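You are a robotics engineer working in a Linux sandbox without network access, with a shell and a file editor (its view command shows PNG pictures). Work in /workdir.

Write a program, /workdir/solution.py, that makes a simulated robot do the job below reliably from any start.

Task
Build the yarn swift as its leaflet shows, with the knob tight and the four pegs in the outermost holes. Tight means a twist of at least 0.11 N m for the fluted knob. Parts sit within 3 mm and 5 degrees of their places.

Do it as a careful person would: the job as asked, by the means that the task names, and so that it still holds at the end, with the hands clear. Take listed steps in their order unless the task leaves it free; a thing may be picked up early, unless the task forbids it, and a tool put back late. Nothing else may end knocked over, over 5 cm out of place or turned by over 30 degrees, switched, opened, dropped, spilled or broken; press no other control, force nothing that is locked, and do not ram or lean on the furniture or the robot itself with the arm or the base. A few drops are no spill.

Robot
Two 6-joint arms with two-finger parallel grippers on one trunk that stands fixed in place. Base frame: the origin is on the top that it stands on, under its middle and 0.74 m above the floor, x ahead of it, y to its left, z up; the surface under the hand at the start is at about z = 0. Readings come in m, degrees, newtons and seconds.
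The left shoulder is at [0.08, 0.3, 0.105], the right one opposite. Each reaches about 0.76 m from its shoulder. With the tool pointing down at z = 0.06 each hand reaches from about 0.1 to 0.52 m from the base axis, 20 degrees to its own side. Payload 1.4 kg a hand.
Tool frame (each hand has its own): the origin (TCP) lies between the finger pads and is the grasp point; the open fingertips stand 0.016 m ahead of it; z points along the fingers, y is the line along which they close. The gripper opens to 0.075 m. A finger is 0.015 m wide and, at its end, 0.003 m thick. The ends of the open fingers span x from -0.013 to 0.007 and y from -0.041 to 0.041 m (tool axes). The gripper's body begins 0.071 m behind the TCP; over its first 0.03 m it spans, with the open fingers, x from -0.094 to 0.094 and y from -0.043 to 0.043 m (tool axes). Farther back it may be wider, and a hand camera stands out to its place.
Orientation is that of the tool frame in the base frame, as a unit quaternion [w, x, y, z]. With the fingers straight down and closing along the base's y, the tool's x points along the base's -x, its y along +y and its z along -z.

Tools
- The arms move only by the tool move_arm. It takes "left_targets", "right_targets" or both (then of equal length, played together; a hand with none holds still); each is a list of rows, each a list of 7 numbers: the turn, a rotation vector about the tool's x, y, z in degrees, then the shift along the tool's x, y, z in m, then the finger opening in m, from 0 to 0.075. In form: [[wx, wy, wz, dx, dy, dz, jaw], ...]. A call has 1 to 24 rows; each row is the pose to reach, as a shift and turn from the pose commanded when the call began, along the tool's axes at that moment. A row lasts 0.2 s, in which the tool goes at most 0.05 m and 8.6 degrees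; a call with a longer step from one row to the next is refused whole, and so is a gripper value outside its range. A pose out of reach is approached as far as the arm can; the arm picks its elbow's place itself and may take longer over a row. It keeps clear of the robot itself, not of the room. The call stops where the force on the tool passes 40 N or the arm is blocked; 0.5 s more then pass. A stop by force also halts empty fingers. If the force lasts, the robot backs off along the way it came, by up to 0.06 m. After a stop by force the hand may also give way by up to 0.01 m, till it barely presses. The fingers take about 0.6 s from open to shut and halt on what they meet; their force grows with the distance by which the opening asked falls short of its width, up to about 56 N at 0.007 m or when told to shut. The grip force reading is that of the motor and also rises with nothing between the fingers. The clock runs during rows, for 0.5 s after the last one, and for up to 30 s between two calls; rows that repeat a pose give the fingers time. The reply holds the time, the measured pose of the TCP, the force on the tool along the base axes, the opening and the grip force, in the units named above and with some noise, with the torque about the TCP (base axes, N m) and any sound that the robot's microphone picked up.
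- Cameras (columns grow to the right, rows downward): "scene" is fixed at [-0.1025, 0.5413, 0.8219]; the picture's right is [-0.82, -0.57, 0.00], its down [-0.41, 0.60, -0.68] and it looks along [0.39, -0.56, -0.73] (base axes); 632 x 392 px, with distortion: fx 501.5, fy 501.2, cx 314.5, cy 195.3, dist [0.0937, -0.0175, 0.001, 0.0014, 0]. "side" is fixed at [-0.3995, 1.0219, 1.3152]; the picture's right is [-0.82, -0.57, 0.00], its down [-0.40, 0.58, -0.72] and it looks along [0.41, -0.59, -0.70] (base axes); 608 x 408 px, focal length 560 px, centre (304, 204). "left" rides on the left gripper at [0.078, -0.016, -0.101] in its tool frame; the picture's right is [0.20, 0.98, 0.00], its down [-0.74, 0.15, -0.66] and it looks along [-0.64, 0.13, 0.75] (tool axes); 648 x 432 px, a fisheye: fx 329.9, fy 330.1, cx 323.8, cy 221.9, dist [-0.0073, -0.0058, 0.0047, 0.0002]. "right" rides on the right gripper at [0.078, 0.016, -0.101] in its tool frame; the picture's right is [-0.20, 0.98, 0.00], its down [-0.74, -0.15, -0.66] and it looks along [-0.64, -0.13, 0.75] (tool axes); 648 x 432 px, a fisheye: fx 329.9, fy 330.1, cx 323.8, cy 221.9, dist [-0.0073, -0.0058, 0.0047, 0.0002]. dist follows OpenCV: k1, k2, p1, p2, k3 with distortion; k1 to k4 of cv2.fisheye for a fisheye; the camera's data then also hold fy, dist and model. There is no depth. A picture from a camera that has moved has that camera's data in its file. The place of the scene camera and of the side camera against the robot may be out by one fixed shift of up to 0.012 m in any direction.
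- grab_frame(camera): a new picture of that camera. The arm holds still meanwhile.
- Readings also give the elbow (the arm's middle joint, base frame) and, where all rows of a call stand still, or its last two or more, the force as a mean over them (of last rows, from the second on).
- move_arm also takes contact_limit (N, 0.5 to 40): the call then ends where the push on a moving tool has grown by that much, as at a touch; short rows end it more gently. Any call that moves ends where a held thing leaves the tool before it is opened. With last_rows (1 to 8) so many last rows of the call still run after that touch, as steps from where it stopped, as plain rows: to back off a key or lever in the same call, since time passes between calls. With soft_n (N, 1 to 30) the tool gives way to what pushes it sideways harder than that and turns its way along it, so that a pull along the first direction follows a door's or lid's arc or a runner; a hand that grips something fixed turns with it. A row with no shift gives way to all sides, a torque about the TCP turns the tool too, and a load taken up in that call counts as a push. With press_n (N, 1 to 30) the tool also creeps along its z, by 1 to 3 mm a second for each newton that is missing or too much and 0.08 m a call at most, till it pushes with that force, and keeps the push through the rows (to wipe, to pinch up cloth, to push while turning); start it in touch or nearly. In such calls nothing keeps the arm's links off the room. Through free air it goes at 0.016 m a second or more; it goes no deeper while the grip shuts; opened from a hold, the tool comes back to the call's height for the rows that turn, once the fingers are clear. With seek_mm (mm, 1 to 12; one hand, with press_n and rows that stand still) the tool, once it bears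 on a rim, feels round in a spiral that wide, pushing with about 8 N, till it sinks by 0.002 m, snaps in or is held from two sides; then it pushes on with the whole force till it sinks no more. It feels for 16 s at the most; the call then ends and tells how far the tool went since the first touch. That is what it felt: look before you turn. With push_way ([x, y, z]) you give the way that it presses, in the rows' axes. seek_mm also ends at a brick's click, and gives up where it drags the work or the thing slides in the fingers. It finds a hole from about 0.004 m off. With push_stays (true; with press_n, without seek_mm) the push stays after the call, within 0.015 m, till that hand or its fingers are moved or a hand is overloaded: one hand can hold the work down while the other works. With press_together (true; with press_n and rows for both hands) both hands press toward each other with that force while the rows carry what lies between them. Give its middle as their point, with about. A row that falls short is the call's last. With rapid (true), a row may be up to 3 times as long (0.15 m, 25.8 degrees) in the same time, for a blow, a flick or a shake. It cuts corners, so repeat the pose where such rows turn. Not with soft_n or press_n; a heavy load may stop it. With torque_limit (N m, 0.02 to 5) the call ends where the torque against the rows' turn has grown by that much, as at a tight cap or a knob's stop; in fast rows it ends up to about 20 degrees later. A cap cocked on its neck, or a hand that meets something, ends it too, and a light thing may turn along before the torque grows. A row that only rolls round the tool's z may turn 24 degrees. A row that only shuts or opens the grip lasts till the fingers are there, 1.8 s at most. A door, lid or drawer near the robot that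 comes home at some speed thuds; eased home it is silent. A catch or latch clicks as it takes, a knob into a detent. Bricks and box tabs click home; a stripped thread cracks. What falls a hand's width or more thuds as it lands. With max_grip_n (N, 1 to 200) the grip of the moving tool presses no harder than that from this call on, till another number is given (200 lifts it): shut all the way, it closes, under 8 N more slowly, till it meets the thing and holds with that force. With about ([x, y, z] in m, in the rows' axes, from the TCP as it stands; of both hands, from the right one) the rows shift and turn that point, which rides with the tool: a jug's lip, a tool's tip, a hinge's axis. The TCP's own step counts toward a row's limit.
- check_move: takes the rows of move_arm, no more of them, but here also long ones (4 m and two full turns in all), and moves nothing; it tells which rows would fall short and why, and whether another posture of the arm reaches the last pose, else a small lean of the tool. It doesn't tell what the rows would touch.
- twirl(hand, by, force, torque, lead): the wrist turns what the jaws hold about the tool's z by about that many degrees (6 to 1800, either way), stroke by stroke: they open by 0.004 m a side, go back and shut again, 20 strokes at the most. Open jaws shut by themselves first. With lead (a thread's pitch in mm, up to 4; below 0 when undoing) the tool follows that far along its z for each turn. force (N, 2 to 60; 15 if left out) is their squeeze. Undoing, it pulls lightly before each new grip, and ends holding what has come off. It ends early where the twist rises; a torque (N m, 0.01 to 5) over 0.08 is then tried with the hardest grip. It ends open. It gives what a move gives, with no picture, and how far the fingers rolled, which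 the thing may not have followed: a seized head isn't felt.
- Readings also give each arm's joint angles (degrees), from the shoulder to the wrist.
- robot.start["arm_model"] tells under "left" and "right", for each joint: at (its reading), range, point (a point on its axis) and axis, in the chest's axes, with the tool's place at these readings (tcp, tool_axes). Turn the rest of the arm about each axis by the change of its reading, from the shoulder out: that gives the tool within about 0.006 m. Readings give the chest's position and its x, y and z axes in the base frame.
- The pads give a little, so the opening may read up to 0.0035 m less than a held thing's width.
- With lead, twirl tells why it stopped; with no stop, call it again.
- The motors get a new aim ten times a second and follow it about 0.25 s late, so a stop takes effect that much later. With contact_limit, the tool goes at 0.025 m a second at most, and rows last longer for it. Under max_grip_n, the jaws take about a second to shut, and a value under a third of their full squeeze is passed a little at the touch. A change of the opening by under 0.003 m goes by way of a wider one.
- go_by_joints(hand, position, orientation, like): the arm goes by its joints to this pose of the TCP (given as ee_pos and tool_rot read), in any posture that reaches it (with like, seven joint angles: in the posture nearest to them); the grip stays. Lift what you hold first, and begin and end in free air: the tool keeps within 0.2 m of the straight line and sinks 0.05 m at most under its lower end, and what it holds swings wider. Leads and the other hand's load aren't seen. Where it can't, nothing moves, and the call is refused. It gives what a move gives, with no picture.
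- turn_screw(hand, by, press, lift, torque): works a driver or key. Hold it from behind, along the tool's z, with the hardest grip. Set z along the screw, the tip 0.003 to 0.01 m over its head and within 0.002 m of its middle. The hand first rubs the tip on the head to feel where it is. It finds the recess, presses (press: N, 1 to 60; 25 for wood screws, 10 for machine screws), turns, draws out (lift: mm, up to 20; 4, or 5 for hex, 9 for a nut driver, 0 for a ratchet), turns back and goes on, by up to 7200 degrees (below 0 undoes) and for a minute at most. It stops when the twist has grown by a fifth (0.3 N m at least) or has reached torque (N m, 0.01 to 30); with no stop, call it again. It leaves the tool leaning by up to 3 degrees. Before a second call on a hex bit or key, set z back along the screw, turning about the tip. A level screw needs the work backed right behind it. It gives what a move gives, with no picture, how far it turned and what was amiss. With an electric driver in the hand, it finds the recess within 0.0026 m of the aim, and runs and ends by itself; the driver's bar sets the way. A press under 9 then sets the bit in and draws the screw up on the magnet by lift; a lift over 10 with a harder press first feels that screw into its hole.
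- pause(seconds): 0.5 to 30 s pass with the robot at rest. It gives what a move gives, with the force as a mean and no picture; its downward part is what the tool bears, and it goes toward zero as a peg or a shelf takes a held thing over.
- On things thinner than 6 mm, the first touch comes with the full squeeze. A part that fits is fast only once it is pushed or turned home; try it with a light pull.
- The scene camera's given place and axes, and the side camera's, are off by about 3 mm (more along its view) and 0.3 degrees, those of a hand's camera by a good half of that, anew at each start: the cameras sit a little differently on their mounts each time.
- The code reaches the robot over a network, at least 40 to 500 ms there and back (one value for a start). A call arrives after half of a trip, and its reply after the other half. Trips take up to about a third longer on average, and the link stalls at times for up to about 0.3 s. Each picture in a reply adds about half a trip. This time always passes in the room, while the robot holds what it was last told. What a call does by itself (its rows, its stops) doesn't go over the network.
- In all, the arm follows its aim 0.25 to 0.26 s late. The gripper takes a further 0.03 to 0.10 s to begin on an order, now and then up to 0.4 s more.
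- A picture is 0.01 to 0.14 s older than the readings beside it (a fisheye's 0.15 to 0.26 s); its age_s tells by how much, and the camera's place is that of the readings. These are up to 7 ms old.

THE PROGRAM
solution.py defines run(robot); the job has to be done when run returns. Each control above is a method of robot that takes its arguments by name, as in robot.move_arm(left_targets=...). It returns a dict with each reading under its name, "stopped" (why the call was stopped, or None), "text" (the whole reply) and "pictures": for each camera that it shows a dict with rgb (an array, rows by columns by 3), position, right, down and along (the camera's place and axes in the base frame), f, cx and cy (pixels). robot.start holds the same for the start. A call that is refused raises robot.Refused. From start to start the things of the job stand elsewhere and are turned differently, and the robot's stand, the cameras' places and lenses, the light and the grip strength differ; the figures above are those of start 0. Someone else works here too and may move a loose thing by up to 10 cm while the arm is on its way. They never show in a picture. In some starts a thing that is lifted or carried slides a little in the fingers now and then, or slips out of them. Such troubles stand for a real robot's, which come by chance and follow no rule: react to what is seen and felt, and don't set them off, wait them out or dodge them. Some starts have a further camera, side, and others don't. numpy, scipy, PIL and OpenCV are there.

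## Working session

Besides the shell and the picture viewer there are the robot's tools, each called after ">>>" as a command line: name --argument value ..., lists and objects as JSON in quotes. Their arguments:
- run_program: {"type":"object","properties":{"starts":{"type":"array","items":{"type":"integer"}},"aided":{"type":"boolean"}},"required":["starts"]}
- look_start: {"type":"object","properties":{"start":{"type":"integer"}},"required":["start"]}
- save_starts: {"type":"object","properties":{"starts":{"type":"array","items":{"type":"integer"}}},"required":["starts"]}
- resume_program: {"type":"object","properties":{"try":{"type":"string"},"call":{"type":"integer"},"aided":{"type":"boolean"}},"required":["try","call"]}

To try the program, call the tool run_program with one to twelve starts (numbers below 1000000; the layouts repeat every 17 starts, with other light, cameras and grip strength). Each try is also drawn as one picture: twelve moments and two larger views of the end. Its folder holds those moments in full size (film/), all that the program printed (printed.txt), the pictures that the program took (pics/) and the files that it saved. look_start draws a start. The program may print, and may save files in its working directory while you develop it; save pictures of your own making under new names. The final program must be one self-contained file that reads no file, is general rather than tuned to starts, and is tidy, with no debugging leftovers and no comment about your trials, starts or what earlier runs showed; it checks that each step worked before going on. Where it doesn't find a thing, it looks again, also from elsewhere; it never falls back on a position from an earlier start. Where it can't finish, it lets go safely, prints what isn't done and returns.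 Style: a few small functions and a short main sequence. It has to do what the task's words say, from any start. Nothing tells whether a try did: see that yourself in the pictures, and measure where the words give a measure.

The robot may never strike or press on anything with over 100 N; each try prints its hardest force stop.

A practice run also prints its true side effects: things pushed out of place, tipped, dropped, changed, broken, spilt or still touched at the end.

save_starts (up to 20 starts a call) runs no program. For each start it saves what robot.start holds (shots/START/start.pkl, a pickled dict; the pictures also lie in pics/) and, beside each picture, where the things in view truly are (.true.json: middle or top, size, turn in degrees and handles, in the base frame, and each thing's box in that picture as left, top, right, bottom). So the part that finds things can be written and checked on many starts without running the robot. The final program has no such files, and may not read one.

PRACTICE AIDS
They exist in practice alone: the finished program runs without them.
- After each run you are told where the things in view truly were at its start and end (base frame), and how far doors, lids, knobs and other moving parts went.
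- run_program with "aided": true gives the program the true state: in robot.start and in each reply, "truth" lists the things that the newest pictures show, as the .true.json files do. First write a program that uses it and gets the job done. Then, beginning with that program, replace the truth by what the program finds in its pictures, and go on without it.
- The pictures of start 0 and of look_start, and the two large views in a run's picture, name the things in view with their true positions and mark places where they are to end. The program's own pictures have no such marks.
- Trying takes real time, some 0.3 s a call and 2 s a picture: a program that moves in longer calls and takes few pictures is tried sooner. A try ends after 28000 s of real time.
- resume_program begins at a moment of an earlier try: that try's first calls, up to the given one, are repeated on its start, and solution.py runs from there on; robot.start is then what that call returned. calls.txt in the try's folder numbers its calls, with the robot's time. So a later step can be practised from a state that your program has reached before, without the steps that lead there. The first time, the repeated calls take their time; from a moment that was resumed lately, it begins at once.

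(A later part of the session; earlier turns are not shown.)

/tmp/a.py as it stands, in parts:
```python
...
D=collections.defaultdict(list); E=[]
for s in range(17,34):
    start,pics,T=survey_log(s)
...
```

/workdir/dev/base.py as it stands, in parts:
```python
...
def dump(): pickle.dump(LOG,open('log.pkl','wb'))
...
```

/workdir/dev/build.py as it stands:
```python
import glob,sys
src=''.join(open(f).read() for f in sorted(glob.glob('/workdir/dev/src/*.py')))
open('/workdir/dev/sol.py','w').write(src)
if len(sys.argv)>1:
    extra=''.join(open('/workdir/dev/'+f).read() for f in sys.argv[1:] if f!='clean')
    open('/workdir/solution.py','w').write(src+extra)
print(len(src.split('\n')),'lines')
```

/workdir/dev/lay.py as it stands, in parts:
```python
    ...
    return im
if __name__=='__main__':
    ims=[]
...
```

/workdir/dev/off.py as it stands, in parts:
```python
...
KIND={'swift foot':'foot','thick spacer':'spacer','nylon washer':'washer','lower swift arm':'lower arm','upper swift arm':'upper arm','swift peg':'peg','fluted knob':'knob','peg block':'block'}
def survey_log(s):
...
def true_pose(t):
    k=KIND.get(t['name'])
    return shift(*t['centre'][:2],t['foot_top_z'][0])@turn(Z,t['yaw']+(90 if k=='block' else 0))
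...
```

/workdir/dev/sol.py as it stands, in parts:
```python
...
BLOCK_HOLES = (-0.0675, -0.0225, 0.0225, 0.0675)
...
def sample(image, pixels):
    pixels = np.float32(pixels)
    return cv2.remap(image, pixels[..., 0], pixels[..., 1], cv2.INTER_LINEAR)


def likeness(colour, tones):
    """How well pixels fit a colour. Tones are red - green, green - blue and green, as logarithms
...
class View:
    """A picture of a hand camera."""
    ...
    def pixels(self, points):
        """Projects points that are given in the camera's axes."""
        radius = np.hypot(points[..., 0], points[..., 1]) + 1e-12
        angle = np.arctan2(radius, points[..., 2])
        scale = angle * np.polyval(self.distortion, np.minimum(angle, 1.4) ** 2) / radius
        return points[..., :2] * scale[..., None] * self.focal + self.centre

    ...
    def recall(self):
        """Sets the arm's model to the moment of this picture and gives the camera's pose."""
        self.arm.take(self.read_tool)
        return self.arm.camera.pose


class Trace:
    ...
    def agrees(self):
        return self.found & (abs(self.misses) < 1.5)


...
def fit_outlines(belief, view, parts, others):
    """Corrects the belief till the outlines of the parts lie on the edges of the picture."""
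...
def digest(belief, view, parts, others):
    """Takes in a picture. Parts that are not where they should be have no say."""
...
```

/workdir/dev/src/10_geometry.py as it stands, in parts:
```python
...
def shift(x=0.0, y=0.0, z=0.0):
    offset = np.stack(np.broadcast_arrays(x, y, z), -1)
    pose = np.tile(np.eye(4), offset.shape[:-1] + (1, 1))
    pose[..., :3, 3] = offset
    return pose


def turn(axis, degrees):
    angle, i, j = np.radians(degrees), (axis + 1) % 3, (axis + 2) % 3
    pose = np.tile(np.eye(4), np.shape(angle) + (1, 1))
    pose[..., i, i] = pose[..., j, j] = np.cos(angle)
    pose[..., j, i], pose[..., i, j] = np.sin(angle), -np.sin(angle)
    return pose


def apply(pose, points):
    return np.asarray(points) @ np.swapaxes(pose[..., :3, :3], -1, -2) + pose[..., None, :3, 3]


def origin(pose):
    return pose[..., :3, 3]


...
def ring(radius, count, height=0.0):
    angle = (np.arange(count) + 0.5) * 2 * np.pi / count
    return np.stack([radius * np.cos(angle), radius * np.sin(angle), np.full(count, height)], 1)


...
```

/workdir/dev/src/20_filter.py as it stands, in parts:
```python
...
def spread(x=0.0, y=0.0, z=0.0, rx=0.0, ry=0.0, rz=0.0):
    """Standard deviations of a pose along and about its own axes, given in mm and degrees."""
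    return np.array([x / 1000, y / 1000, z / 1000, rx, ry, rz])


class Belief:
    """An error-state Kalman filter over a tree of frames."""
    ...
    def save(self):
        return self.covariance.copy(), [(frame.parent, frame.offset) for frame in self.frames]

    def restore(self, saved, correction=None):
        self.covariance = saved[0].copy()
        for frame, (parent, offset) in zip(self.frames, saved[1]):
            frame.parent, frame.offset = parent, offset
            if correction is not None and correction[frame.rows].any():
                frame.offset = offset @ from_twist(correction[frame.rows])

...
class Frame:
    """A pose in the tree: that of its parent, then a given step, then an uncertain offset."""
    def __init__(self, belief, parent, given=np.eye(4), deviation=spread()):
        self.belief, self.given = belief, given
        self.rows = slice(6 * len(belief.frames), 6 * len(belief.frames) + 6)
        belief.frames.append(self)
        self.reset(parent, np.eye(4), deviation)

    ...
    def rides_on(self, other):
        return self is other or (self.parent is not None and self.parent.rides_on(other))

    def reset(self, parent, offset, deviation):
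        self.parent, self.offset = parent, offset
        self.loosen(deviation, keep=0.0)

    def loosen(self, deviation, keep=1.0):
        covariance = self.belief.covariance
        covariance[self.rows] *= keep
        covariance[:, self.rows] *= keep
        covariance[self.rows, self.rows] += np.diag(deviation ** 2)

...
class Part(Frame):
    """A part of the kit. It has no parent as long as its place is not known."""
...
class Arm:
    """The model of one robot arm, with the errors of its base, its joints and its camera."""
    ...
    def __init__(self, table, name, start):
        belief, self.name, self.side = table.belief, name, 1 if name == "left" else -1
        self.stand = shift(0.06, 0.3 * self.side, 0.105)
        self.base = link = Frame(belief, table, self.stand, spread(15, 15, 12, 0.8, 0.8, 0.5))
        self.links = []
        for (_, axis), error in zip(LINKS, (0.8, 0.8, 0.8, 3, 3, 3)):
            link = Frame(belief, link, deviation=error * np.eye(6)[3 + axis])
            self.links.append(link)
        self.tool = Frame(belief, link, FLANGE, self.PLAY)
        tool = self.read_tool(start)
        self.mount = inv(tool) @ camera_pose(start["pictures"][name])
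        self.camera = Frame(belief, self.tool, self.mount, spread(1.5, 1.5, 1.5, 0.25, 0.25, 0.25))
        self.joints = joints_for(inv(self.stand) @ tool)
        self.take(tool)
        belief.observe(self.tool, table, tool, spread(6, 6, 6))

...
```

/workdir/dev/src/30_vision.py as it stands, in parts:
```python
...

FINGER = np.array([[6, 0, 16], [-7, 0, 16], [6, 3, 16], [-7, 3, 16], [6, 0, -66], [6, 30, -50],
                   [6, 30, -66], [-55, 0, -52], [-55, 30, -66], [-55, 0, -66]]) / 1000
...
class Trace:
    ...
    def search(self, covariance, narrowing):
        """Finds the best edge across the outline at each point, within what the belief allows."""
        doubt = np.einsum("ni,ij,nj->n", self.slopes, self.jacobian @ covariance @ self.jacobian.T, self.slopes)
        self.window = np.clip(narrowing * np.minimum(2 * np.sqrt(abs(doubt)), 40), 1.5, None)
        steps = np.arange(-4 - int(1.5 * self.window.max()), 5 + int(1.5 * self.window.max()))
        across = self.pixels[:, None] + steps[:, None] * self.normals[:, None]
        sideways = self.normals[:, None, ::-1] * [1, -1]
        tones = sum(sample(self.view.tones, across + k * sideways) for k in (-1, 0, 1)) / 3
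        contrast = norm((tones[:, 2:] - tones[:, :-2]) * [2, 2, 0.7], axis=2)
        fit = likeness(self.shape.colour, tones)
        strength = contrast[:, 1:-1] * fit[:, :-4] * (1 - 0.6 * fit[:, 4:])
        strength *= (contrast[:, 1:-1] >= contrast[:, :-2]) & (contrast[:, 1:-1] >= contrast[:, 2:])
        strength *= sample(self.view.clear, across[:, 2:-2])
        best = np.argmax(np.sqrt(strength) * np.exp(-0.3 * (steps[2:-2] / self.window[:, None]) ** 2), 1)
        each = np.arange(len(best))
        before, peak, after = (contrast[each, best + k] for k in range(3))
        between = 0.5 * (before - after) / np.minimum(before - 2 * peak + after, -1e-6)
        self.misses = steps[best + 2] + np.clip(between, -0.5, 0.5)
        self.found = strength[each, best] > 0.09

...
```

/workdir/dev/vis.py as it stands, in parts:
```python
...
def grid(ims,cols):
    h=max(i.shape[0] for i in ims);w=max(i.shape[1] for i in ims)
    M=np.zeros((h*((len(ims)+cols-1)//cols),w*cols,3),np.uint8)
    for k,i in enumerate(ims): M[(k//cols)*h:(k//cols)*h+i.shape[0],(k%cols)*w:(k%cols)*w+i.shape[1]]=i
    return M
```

```bash
cd /workdir/dev; python - <<'E'
f='src/30_vision.py'; s=open(f).read()
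s=s.replace('''        self.misses = steps[best + 2] + np.clip(between, -0.5, 0.5)
''','''        bleed = BLEED * (tones[each, best + 4, 2] - tones[each, best, 2])
        self.misses = steps[best + 2] + np.clip(between, -0.5, 0.5) + bleed
''')
s=s.replace('''FINGER = np''','''BLEED = 0.6  # pixels by which blur carries an edge to its dark side, for each unit of contrast
FINGER = np''')
open(f,'w').write(s)
E
python build.py; sed -i 's/        print(s,n\[0\].*//; s/range(17,34)/range(17,34,2)/' /tmp/a.py; python /tmp/a.py 2>/dev/null
```

```text
547 lines
[ 0.04  0.46 -0.55  0.24  0.65 -0.05 -1.   -1.82 -4.48 -0.12 -0.91  0.01  0.24  0.74 -0.62  0.15  0.04  0.01 -0.13  0.44  0.68]
[ 0.37  0.29  0.41  2.68  1.57  1.9  11.19  2.43  2.01  0.2   0.37  0.15  0.72  0.87  1.69  0.09  0.07  0.09  1.53  1.66  1.64]
('block', 0) 76 [0.01 0.27 0.98 0.43] [0.18 0.28 1.   0.29]
('foot', 0) 82 [-0.34  0.47  0.94  0.43] [nan nan nan nan]
('knob', 0) 68 [-0.59  0.41  0.99  0.42] [-0.26  0.41  0.99  0.29]
('lower arm', 0) 82 [-0.18  0.36  0.93  0.49] [-0.15  0.54  0.9   0.29]
('lower arm', 1) 45 [0.37 0.27 0.97 0.41] [nan nan nan nan]
('lower arm', 2) 134 [0.21 0.29 0.98 0.37] [0.08 0.26 1.   0.27]
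('peg', 0) 237 [0.2  0.38 0.93 0.41] [0.19 0.5  0.89 0.27]
('peg', 1) 167 [-0.34  0.42  0.95  0.38] [-0.19  0.35  0.97  0.26]
('spacer', 0) 56 [-0.35  0.23  0.94  0.4 ] [-0.06  0.34  0.84  0.27]
('upper arm', 0) 72 [-0.04  0.34  0.94  0.48] [0.32 0.54 0.88 0.29]
('upper arm', 1) 47 [0.09 0.25 1.   0.39] [0.53 0.28 1.   0.28]
('upper arm', 2) 165 [0.05 0.27 0.99 0.39] [-0.13  0.22  1.    0.27]
('washer', 1) 57 [0.34 0.35 0.93 0.45] [0.11 0.21 1.   0.26]
('washer', 2) 42 [0.15 0.26 0.99 0.4 ] [0.01 0.22 1.   0.26]
```

```bash
cd /workdir/dev; cat > src/40_search.py <<'E'


# ---------------------------------------------------------------- the table from above

CELL = 0.004
GRID_CORNER = np.array([-0.14, -0.9])
GRID = np.stack(np.mgrid[:235, :450], -1) * CELL + GRID_CORNER


def unexplained(view, parts):
    """Where the picture shows something else than the gripper and these parts."""
    camera, covered = view.recall(), np.zeros(view.clear.shape, np.uint8)
    for part in parts:
        seen = inv(camera) @ part.pose
        for solid in part.solids:
            points = apply(seen, solid.outline(origin(inv(seen))))
            if points[:, Z].min() > -0.05:
                cv2.fillPoly(covered, [np.int32(view.pixels(points))], 1)
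    return view.clear * (1 - cv2.dilate(covered, np.ones((5, 5))))


def from_above(view, image, height):
    """The image laid out on the grid at a height, and the camera's distance from each cell."""
    points = apply(inv(view.recall()) @ shift(z=height), np.dstack([GRID, 0 * GRID[..., 0]]))
    return sample(image, view.pixels(points)), norm(points, axis=2)


def footprint(solid, yaw, widening):
    """A mask of the grid cells that a solid covers."""
    size = int((solid.half.max() + widening) / CELL) + 1
    cells = np.dstack([*np.mgrid[-size:size + 1, -size:size + 1] * CELL, np.zeros((2 * size + 1,) * 2)])
    return np.float32(solid.distance(apply(turn(Z, -yaw), cells) * [1, 1, 0] + solid.middle) < widening)


def likely_places(part, views, known, count=4):
    """The poses on the table where the pictures have the part's colour in the part's shape."""
    solid = next(solid for solid in part.solids if solid.colour)
    total = np.zeros(GRID.shape[:2] + (3,), np.float32)
    for view in views:
        layers = np.dstack([likeness(solid.colour, view.tones), likeness("table", view.tones), view.clear])
        laid, distance = from_above(view, layers * unexplained(view, known)[..., None], solid.middle[Z])
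        total += laid / distance[..., None] ** 3
    colour, table, _ = np.moveaxis(total / (total[..., 2:] + 0.5), -1, 0)
    yaws = np.arange(0, 180, 3) if solid.half[X] > solid.half[Y] else [0]
    scores = []
    for yaw in yaws:
        inside, around = footprint(solid, yaw, 0), footprint(solid, yaw, 0.02)
        around -= np.pad(inside, (len(around) - len(inside)) // 2)
        scores.append(cv2.filter2D(colour, -1, inside / inside.sum())
                      + cv2.filter2D(table - colour, -1, 0.5 * around / around.sum()))
    best, places = np.max(scores, 0), []
    for _ in range(count):
        cell = np.unravel_index(np.argmax(best), best.shape)
        if best[cell] < 0.55:
            break
        places.append(shift(*GRID[cell]) @ turn(Z, yaws[np.argmax([score[cell] for score in scores])]))
        offsets = apply(inv(places[-1]), np.dstack([GRID, 0 * best]))
        best[(abs(offsets[..., :2]) < np.clip(solid.half[:2] * 0.5, 0.025, None)).all(-1)] = 0
    return places


class Room:
    """Walls and all else that is not part of the kit, as outlines at a few heights."""

    LEVELS = (0.0, 0.06, 0.12, np.inf)

    def __init__(self, views, parts):
        free, seen = np.zeros((3,) + GRID.shape[:2], bool), np.zeros(GRID.shape[:2], bool)
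        table = seen.copy()
        for view in views:
            bare, other = likeness("table", view.tones), unexplained(view, parts)
            layers = np.dstack([view.clear - other * (1 - bare), other * bare, view.clear])
            layers = cv2.erode(layers, np.ones((3, 3)))
            for k, height in enumerate(self.LEVELS[:-1]):
                laid, distance = from_above(view, layers, height)
                laid = (laid > 0.5) & (distance < 0.9)[..., None]
                free[k:] |= laid[..., 0]
                if k == 0:
                    table, seen = table | laid[..., 1], seen | laid[..., 2]
        on_table, beyond_walls = self.extent(cv2.morphologyEx(np.uint8(table), cv2.MORPH_OPEN, np.ones((7, 7))))
        by_the_robot = (GRID[..., X] < 0.13) & (abs(GRID[..., Y]) < 0.43)
        self.maps = []
        for level in free:
            things = np.uint8(~level & seen & on_table & ~by_the_robot)
            taken = cv2.morphologyEx(things, cv2.MORPH_OPEN, np.ones((3, 3))) | beyond_walls
            outside, inside = (cv2.distanceTransform(mask, cv2.DIST_L2, 5) for mask in (1 - taken, taken))
            self.maps.append((outside - inside) * CELL)

    @staticmethod
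    def extent(table):
        """The table's area, and what lies beyond it on the sides where the robot does not stand."""
        hull = cv2.convexHull(cv2.findNonZero(table))
        corners, beyond = GRID[hull[:, 0, 1], hull[:, 0, 0]], np.zeros(table.shape, bool)
        for normal in ring(1, 180)[:, :2]:
            if normal[X] > -0.2:
                beyond |= GRID @ normal > (corners @ normal).max()
        return cv2.fillConvexPoly(0 * table, hull, 1) > 0, beyond

    def distance(self, points):
        cell = np.clip(np.int32((points[..., :2] - GRID_CORNER) / CELL + 0.5), 0, np.array(GRID.shape[:2]) - 1)
        nearest = np.inf
        for outline, top in zip(self.maps, self.LEVELS[1:]):
            beside, above = outline[cell[..., X], cell[..., Y]], points[..., Z] - top
            gap = np.hypot(np.maximum(beside, 0), np.maximum(above, 0)) + np.minimum(np.maximum(beside, above), 0)
            nearest = np.minimum(nearest, gap)
        return nearest


class World:
    """The robot and the parts, as far as they are known."""

    LYING = spread(12, 12, 0.2, 0.1, 0.1, 5)

    def __init__(self, start):
        self.belief = Belief()
        self.table = Frame(self.belief, None)
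        self.arms = [Arm(self.table, name, start) for name in ("left", "right")]
        kinds = ["foot", "lower arm", "upper arm", "block", "spacer", "washer", "knob"] + 4 * ["peg"]
        self.parts = [Part(self.belief, kind) for kind in kinds]
        self.foot, self.lower, self.upper, self.block, self.spacer, self.washer, self.knob = self.parts[:7]
        self.pegs = self.parts[7:]
        for peg, x in zip(self.pegs, BLOCK_HOLES):
            peg.reset(self.block, shift(x, 0, 0.009), spread(0.3, 0.3, 0.2, 0.7, 0.7))
        self.room = None

    def known(self):
        return [part for part in self.parts if part.rides_on(self.table)]

    def try_place(self, part, pose, views, deviation):
        """Fits a part to the pictures, beginning at this pose; gives the share of its outline seen."""
        part.reset(self.table, pose, deviation)
        group, counts = [other for other in self.parts if other.rides_on(part)], np.zeros(2)
        for view in sorted(views, key=lambda view: norm(origin(view.recall()) - origin(pose))):
            counts += digest(self.belief, view, group, self.known())[part]
        return counts[0] / (counts[1] + 15)

    def find(self, part, views):
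        """Looks for a part on the table in these pictures; tells whether it is there."""
        part.reset(None, np.eye(4), spread())
        saved, trials = self.belief.save(), []
        places = likely_places(part, views, self.known())
        for pose in places:
            for yaw in (0, 30) if part is self.knob else (0,):
                trials.append((self.try_place(part, pose @ turn(Z, yaw), views, self.LYING), self.belief.save()))
                self.belief.restore(saved)
        self.debug = [(round(t[0], 2)) for t in trials]
        share, state = max(trials, key=lambda trial: trial[0], default=(0, saved))
        self.belief.restore(state if share > 0.55 else saved)
        return share > 0.55

    def tell_arms_apart(self, views):
        """The middle hole of the lower arm lies deep, in its notch; that of the upper arm lies on top."""
        def score():
            votes = 0
            for view in views:
                view.recall()
                saved = self.belief.save()
                traces = fit_outlines(self.belief, view, self.known(), self.known())
                votes += sum(t.agrees().sum() for t in traces if t.shape in (self.lower.shapes[1], self.upper.shapes[1]))
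                self.belief.restore(saved)
            return votes

        first = score()
        self.lower.offset, self.upper.offset = self.upper.offset, self.lower.offset
        second = score()
        self.debug = first, second
        if second < first:
            self.lower.offset, self.upper.offset = self.upper.offset, self.lower.offset

    def refit(self, views):
        """Fits everything anew to all pictures together."""
        for frame in self.belief.frames:
            if not isinstance(frame, Part):
                frame.loosen(frame.doubt, keep=0.0)
            elif frame.parent is self.table:
                frame.loosen(self.LYING / [4, 4, 1, 1, 1, 4], keep=0.0)
        for view in views:
            digest(self.belief, view, self.known(), self.known())
E
python - <<'E'
f='/workdir/dev/src/20_filter.py'; s=open(f).read()
s=s.replace("self.belief, self.given = belief, given\n","self.belief, self.given, self.doubt = belief, given, deviation\n")
s=s.replace("spread(15, 15, 12, 0.8, 0.8, 0.5)","spread(13, 6, 7, 0.5, 1, 0.4)").replace("(0.8, 0.8, 0.8, 3, 3, 3)","(0.5, 0.7, 0.8, 3, 2, 2.5)").replace("spread(6, 6, 6)","spread(4, 4, 4)")
open(f,'w').write(s)
E
python build.py; cat > t_det.py <<'E'
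import sys; sys.path.insert(0,'/workdir/dev')
from off import *
def build(s,verbose=True):
    start,pics,T=survey_log(s); W=World(start); arms={a.name:a for a in W.arms}; tone={}; V=[]; t0=time.time()
    for i,(n,p) in enumerate(pics):
        if i==6: continue
        v=View(arms[n],p,0,tone.get(n)); tone[n]=v.table; V.append(v)
    out=[]
    for p in W.parts[:7]:
        ok=W.find(p,V); out.append(f"{p.kind[:5]}{'' if ok else ' FAIL'} {[float(x) for x in W.debug]}")
    t1=time.time()
    W.refit(V); W.tell_arms_apart(V); out.append(str(tuple(map(int,W.debug)))); W.refit(V)
    err=[]
    for p in W.parts[:7]:
        t=[t for t in T if KIND.get(t['name'])==p.kind]
        if t: err.append(((origin(p.pose)-origin(true_pose(t[0])))[:2]*1000).round(0).astype(int).tolist())
    t2=time.time(); W.room=Room(V,W.known())
    if verbose: print(s,' '.join(out),'\n   ',err,np.round([t1-t0,t2-t1,time.time()-t2],1),flush=True)
    return W,V,T
def roomim(W):
    im=np.full(GRID.shape[:2]+(3,),230,np.uint8)
    for m,c in zip(W.room.maps,((150,200,150),(200,160,80),(120,60,60))): im[m<0]=c
    for p in W.known():
        for so in p.solids: im[so.distance(apply(inv(p.pose),np.dstack([GRID,0*GRID[...,0]]))*[1,1,0]+so.middle)<0]=(0,0,200)
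    return im[::-1,::-1].copy()
if __name__=='__main__':
    ims=[]
    for s in eval(sys.argv[1]):
        W,V,T=build(s); im=roomim(W); cv2.putText(im,str(s%17),(5,25),0,0.9,(0,0,0),2); ims.append(im)
        pickle.dump(W,open(f'/tmp/w{s%17}.pkl','wb'))
    save(sys.argv[2],grid(ims,3))
E
export OMP_NUM_THREADS=1 OPENBLAS_NUM_THREADS=1; (python t_det.py "range(17,26)" /workdir/pics/m.png > /tmp/o1 2>&1 &  python t_det.py "range(26,34)" /workdir/pics/m2.png >/tmp/o2 2>&1; wait); cat /tmp/o1 /tmp/o2
```

```text
725 lines
17 foot [0.88, 0.89, 0.8, 0.17] lower [0.9, 0.32, 0.91, 0.68] upper [0.88, 0.32, 0.68, 0.61] block [0.95, 0.27, 0.32, 0.21] space [0.72, 0.49, 0.24, 0.34] washe [0.93, 0.25, 0.24, 0.24] knob [0.87, 0.91, 0.54, 0.43, 0.64, 0.64, 0.56, 0.57] (9, 66) 
    [[-3, 3], [-2, 2], [-4, 2], [-3, 3], [-3, 2], [-3, 3], [-4, 2]] [24.5 17.2  0.8]
18 foot [0.89, 0.18, 0.18, 0.89] lower [0.93, 0.87, 0.55, 0.62] upper [0.92, 0.63, 0.35, 0.18] block [0.96, 0.19, 0.11, 0.14] space [0.83, 0.49, 0.24, 0.22] washe [0.86, 0.3, 0.23, 0.11] knob [0.92, 0.92, 0.59, 0.6, 0.76, 0.76, 0.69, 0.67] (82, 7) 
    [[-2, 1], [-2, 1], [-2, 2], [-2, 1], [-2, 2], [-2, 3], [-2, 2]] [26.  12.7  1. ]
19 foot [0.91, 0.16, 0.92, 0.06] lower [0.91, 0.88, 0.65, 0.57] upper [0.73, 0.69, 0.61, 0.47] block [0.96, 0.96, 0.79, 0.41] space [0.95, 0.45, 0.24, 0.44] washe [0.88, 0.21, 0.23, 0.19] knob [0.92, 0.94, 0.7, 0.68, 0.66, 0.61, 0.57, 0.57] (8, 87) 
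    [[3, -3], [12, -3], [-4, -2], [8, -2], [0, -3], [-1, -1], [5, 1]] [29.2 15.9  1. ]
20 foot [0.92, 0.93, 0.21, 0.06] lower [0.85, 0.85, 0.52, 0.62] upper [0.86, 0.63, 0.75, 0.34] block [0.96, 0.79, 0.8, 0.22] space [0.94, 0.47, 0.22, 0.45] washe [0.88, 0.28, 0.14, 0.24] knob [0.91, 0.9, 0.66, 0.65, 0.68, 0.66, 0.62, 0.65] (54, 2) 
    [[0, -1], [2, -3], [0, -2], [0, -1], [0, 1], [1, 0], [1, -2]] [28.2 15.4  0.8]
21 foot [0.95, 0.22, 0.95, 0.95] lower [0.82, 0.47, 0.57, 0.83] upper [0.86, 0.6, 0.6, 0.17] block [0.96, 0.81, 0.14, 0.18] space [0.96, 0.22, 0.4, 0.42] washe [0.93, 0.24, 0.26, 0.15] knob [0.91, 0.87, 0.69, 0.75, 0.55, 0.58, 0.53, 0.54] (101, 4) 
    [[1, -1], [1, -1], [-1, -1], [1, -1], [0, -2], [0, -2], [0, -2]] [24.5 15.5  0.8]
22 foot [0.89, 0.89, 0.2, 0.89] lower [0.89, 0.89, 0.52, 0.45] upper [0.88, 0.53, 0.54, 0.3] block [0.93, 0.76, 0.74, 0.93] space [0.94, 0.0, 0.07, 0.2] washe [0.86, 0.2, 0.14, 0.17] knob [0.82, 0.93, 0.44, 0.38] (0, 25) 
    [[-2, 2], [-3, 3], [-2, 0], [-2, 3], [0, 2], [0, 2], [0, 1]] [26.6 13.2  0.8]
23 foot [0.97, 0.97, 0.23, 0.15] lower [0.9, 0.86, 0.62, 0.73] upper [0.89, 0.64, 0.65, 0.47] block [0.9, 0.66, 0.12, 0.2] space [0.88, 0.44, 0.38, 0.24] washe [0.75, 0.28, 0.24, 0.17] knob [0.94, 0.94, 0.72, 0.62, 0.58, 0.65, 0.66, 0.64] (107, 13) 
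    [[0, -1], [-2, 0], [-1, -2], [-1, 0], [-1, -1], [-1, -1], [-1, -2]] [24.4 13.5  0.7]
24 foot [0.95, 0.95, 0.95, 0.95] lower [0.91, 0.91, 0.66, 0.6] upper [0.9, 0.65, 0.6, 0.35] block [0.95, 0.68, 0.75, 0.09] space [0.92, 0.52, 0.49, 0.39] washe [0.9, 0.3, 0.23, 0.29] knob [0.92, 0.92, 0.74, 0.73, 0.62, 0.56, 0.62, 0.65] (2, 79) 
    [[-1, -1], [0, -2], [-1, -2], [-1, -2], [-1, -2], [-2, -2], [-2, -1]] [24.8 10.9  0.6]
25 foot [0.93, 0.15, 0.93, 0.31] lower [0.89, 0.9, 0.61, 0.58] upper [0.86, 0.62, 0.58, 0.17] block [0.94, 0.18, 0.08, 0.23] space [0.86, 0.48, 0.42, 0.48] washe [0.79, 0.23, 0.27, 0.28] knob [0.94, 0.94, 0.69, 0.73, 0.6, 0.65, 0.57, 0.63] (9, 78) 
    [[-2, 0], [-1, -1], [-4, 0], [-1, -1], [-3, 0], [-3, 1], [-3, 0]] [21.1 10.3  0.7]
26 foot [0.88, 0.22, 0.87, 0.88] lower [0.89, 0.89, 0.63, 0.38] upper [0.87, 0.44, 0.55, 0.36] block [0.96, 0.76, 0.1, 0.05] space [0.88, 0.3, 0.49, 0.39] washe [0.94, 0.25, 0.17, 0.3] knob [0.89, 0.88, 0.68, 0.67, 0.61, 0.64, 0.42, 0.41] (7, 80) 
    [[-2, -3], [-1, -4], [-3, -3], [-2, -3], [-1, -2], [-2, -4], [-1, -3]] [24.4 14.5  0.9]
27 foot [0.94, 0.94, 0.94, 0.95] lower [0.92, 0.9, 0.6, 0.63] upper [0.87, 0.62, 0.72, 0.45] block [0.93, 0.73, 0.65, 0.29] space [0.92, 0.41, 0.25, 0.42] washe [0.84, 0.24, 0.24, 0.22] knob [0.93, 0.92, 0.69, 0.67, 0.7, 0.64, 0.53, 0.55] (24, 75) 
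    [[-6, 1], [-6, 0], [-6, 0], [-6, 1], [-6, 1], [-6, 2], [-6, 1]] [28.4 15.1  0.7]
28 foot [0.96, 0.16, 0.18, 0.96] lower [0.9, 0.72, 0.91, 0.61] upper [0.88, 0.71, 0.59, 0.5] block [0.95, 0.49, 0.17, 0.73] space [0.79, 0.42, 0.2, 0.43] washe [0.95, 0.23, 0.26, 0.24] knob [0.66, 0.65, 0.69, 0.53, 0.56, 0.55, 0.89, 0.87] (10, 71) 
    [[-2, 2], [-3, 1], [-2, 1], [-3, 1], [-2, 2], [-2, 2], [-3, 1]] [28.2 16.3  0.9]
29 foot [0.92, 0.19, 0.2, 0.07] lower [0.84, 0.88, 0.53, 0.57] upper [0.81, 0.6, 0.57, 0.44] block [0.93, 0.31, 0.65, 0.14] space [0.83, 0.45, 0.32, 0.45] washe [0.85, 0.29, 0.29, 0.25] knob [0.94, 0.94, 0.65, 0.58, 0.55, 0.65, 0.61, 0.59] (6, 78) 
    [[1, 0], [1, 1], [-1, 0], [1, 0], [0, 1], [0, 0], [0, 2]] [25.4 14.9  0.8]
30 foot [0.86, 0.23, 0.22, 0.86] lower [0.87, 0.87, 0.5, 0.57] upper [0.85, 0.51, 0.59, 0.05] block [0.96, 0.17, 0.07, 0.24] space [0.78, 0.46, 0.46, 0.29] washe [0.92, 0.19, 0.27, 0.21] knob [0.92, 0.92, 0.62, 0.64, 0.57, 0.58, 0.69, 0.69] (4, 60) 
    [[-2, 0], [-2, -1], [-3, 1], [-2, -1], [-2, 0], [-2, 0], [-3, 1]] [26.5 12.6  0.7]
31 foot [0.89, 0.13, 0.89, 0.89] lower [0.87, 0.61, 0.32, 0.59] upper [0.33, 0.94, 0.26, 0.33] block [0.96, 0.22, 0.19, 0.06] space [0.75, 0.42, 0.07, 0.19] washe [0.83, 0.24, 0.27, 0.21] knob [0.92, 0.92, 0.65, 0.64, 0.7, 0.72, 0.62, 0.61] (74, 5) 
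    [[-5, 0], [-3, -1], [-6, -1], [-4, 0], [-5, 1], [-6, -1], [-6, 0]] [25.6 13.3  0.8]
32 foot [0.96, 0.95, 0.95, 0.07] lower [0.91, 0.94, 0.55, 0.4] upper [0.95, 0.55, 0.67, 0.45] block [0.96, 0.72, 0.14, 0.18] space [0.89, 0.2, 0.44, 0.2] washe [0.95, 0.3, 0.3, 0.17] knob [0.93, 0.91, 0.68, 0.68, 0.4, 0.51, 0.64, 0.56] (67, 3) 
    [[-7, 3], [-8, 5], [-6, 5], [-7, 5], [-6, 3], [-6, 4], [-6, 5]] [28.5 11.8  0.6]
33 foot [0.87, 0.22, 0.26, 0.86] lower [0.89, 0.85, 0.61, 0.67] upper [0.82, 0.66, 0.57, 0.33] block [0.94, 0.13, 0.12, 0.16] space [0.49, 0.86, 0.86, 0.07] washe [0.84, 0.25, 0.23, 0.19] knob [0.93, 0.93, 0.6, 0.59, 0.66, 0.68, 0.63, 0.65] (10, 78) 
    [[-1, 1], [-1, 0], [-1, 1], [-1, 0], [-1, 1], [-1, 2], [-1, 2]] [20.4 10.4  0.6]
```

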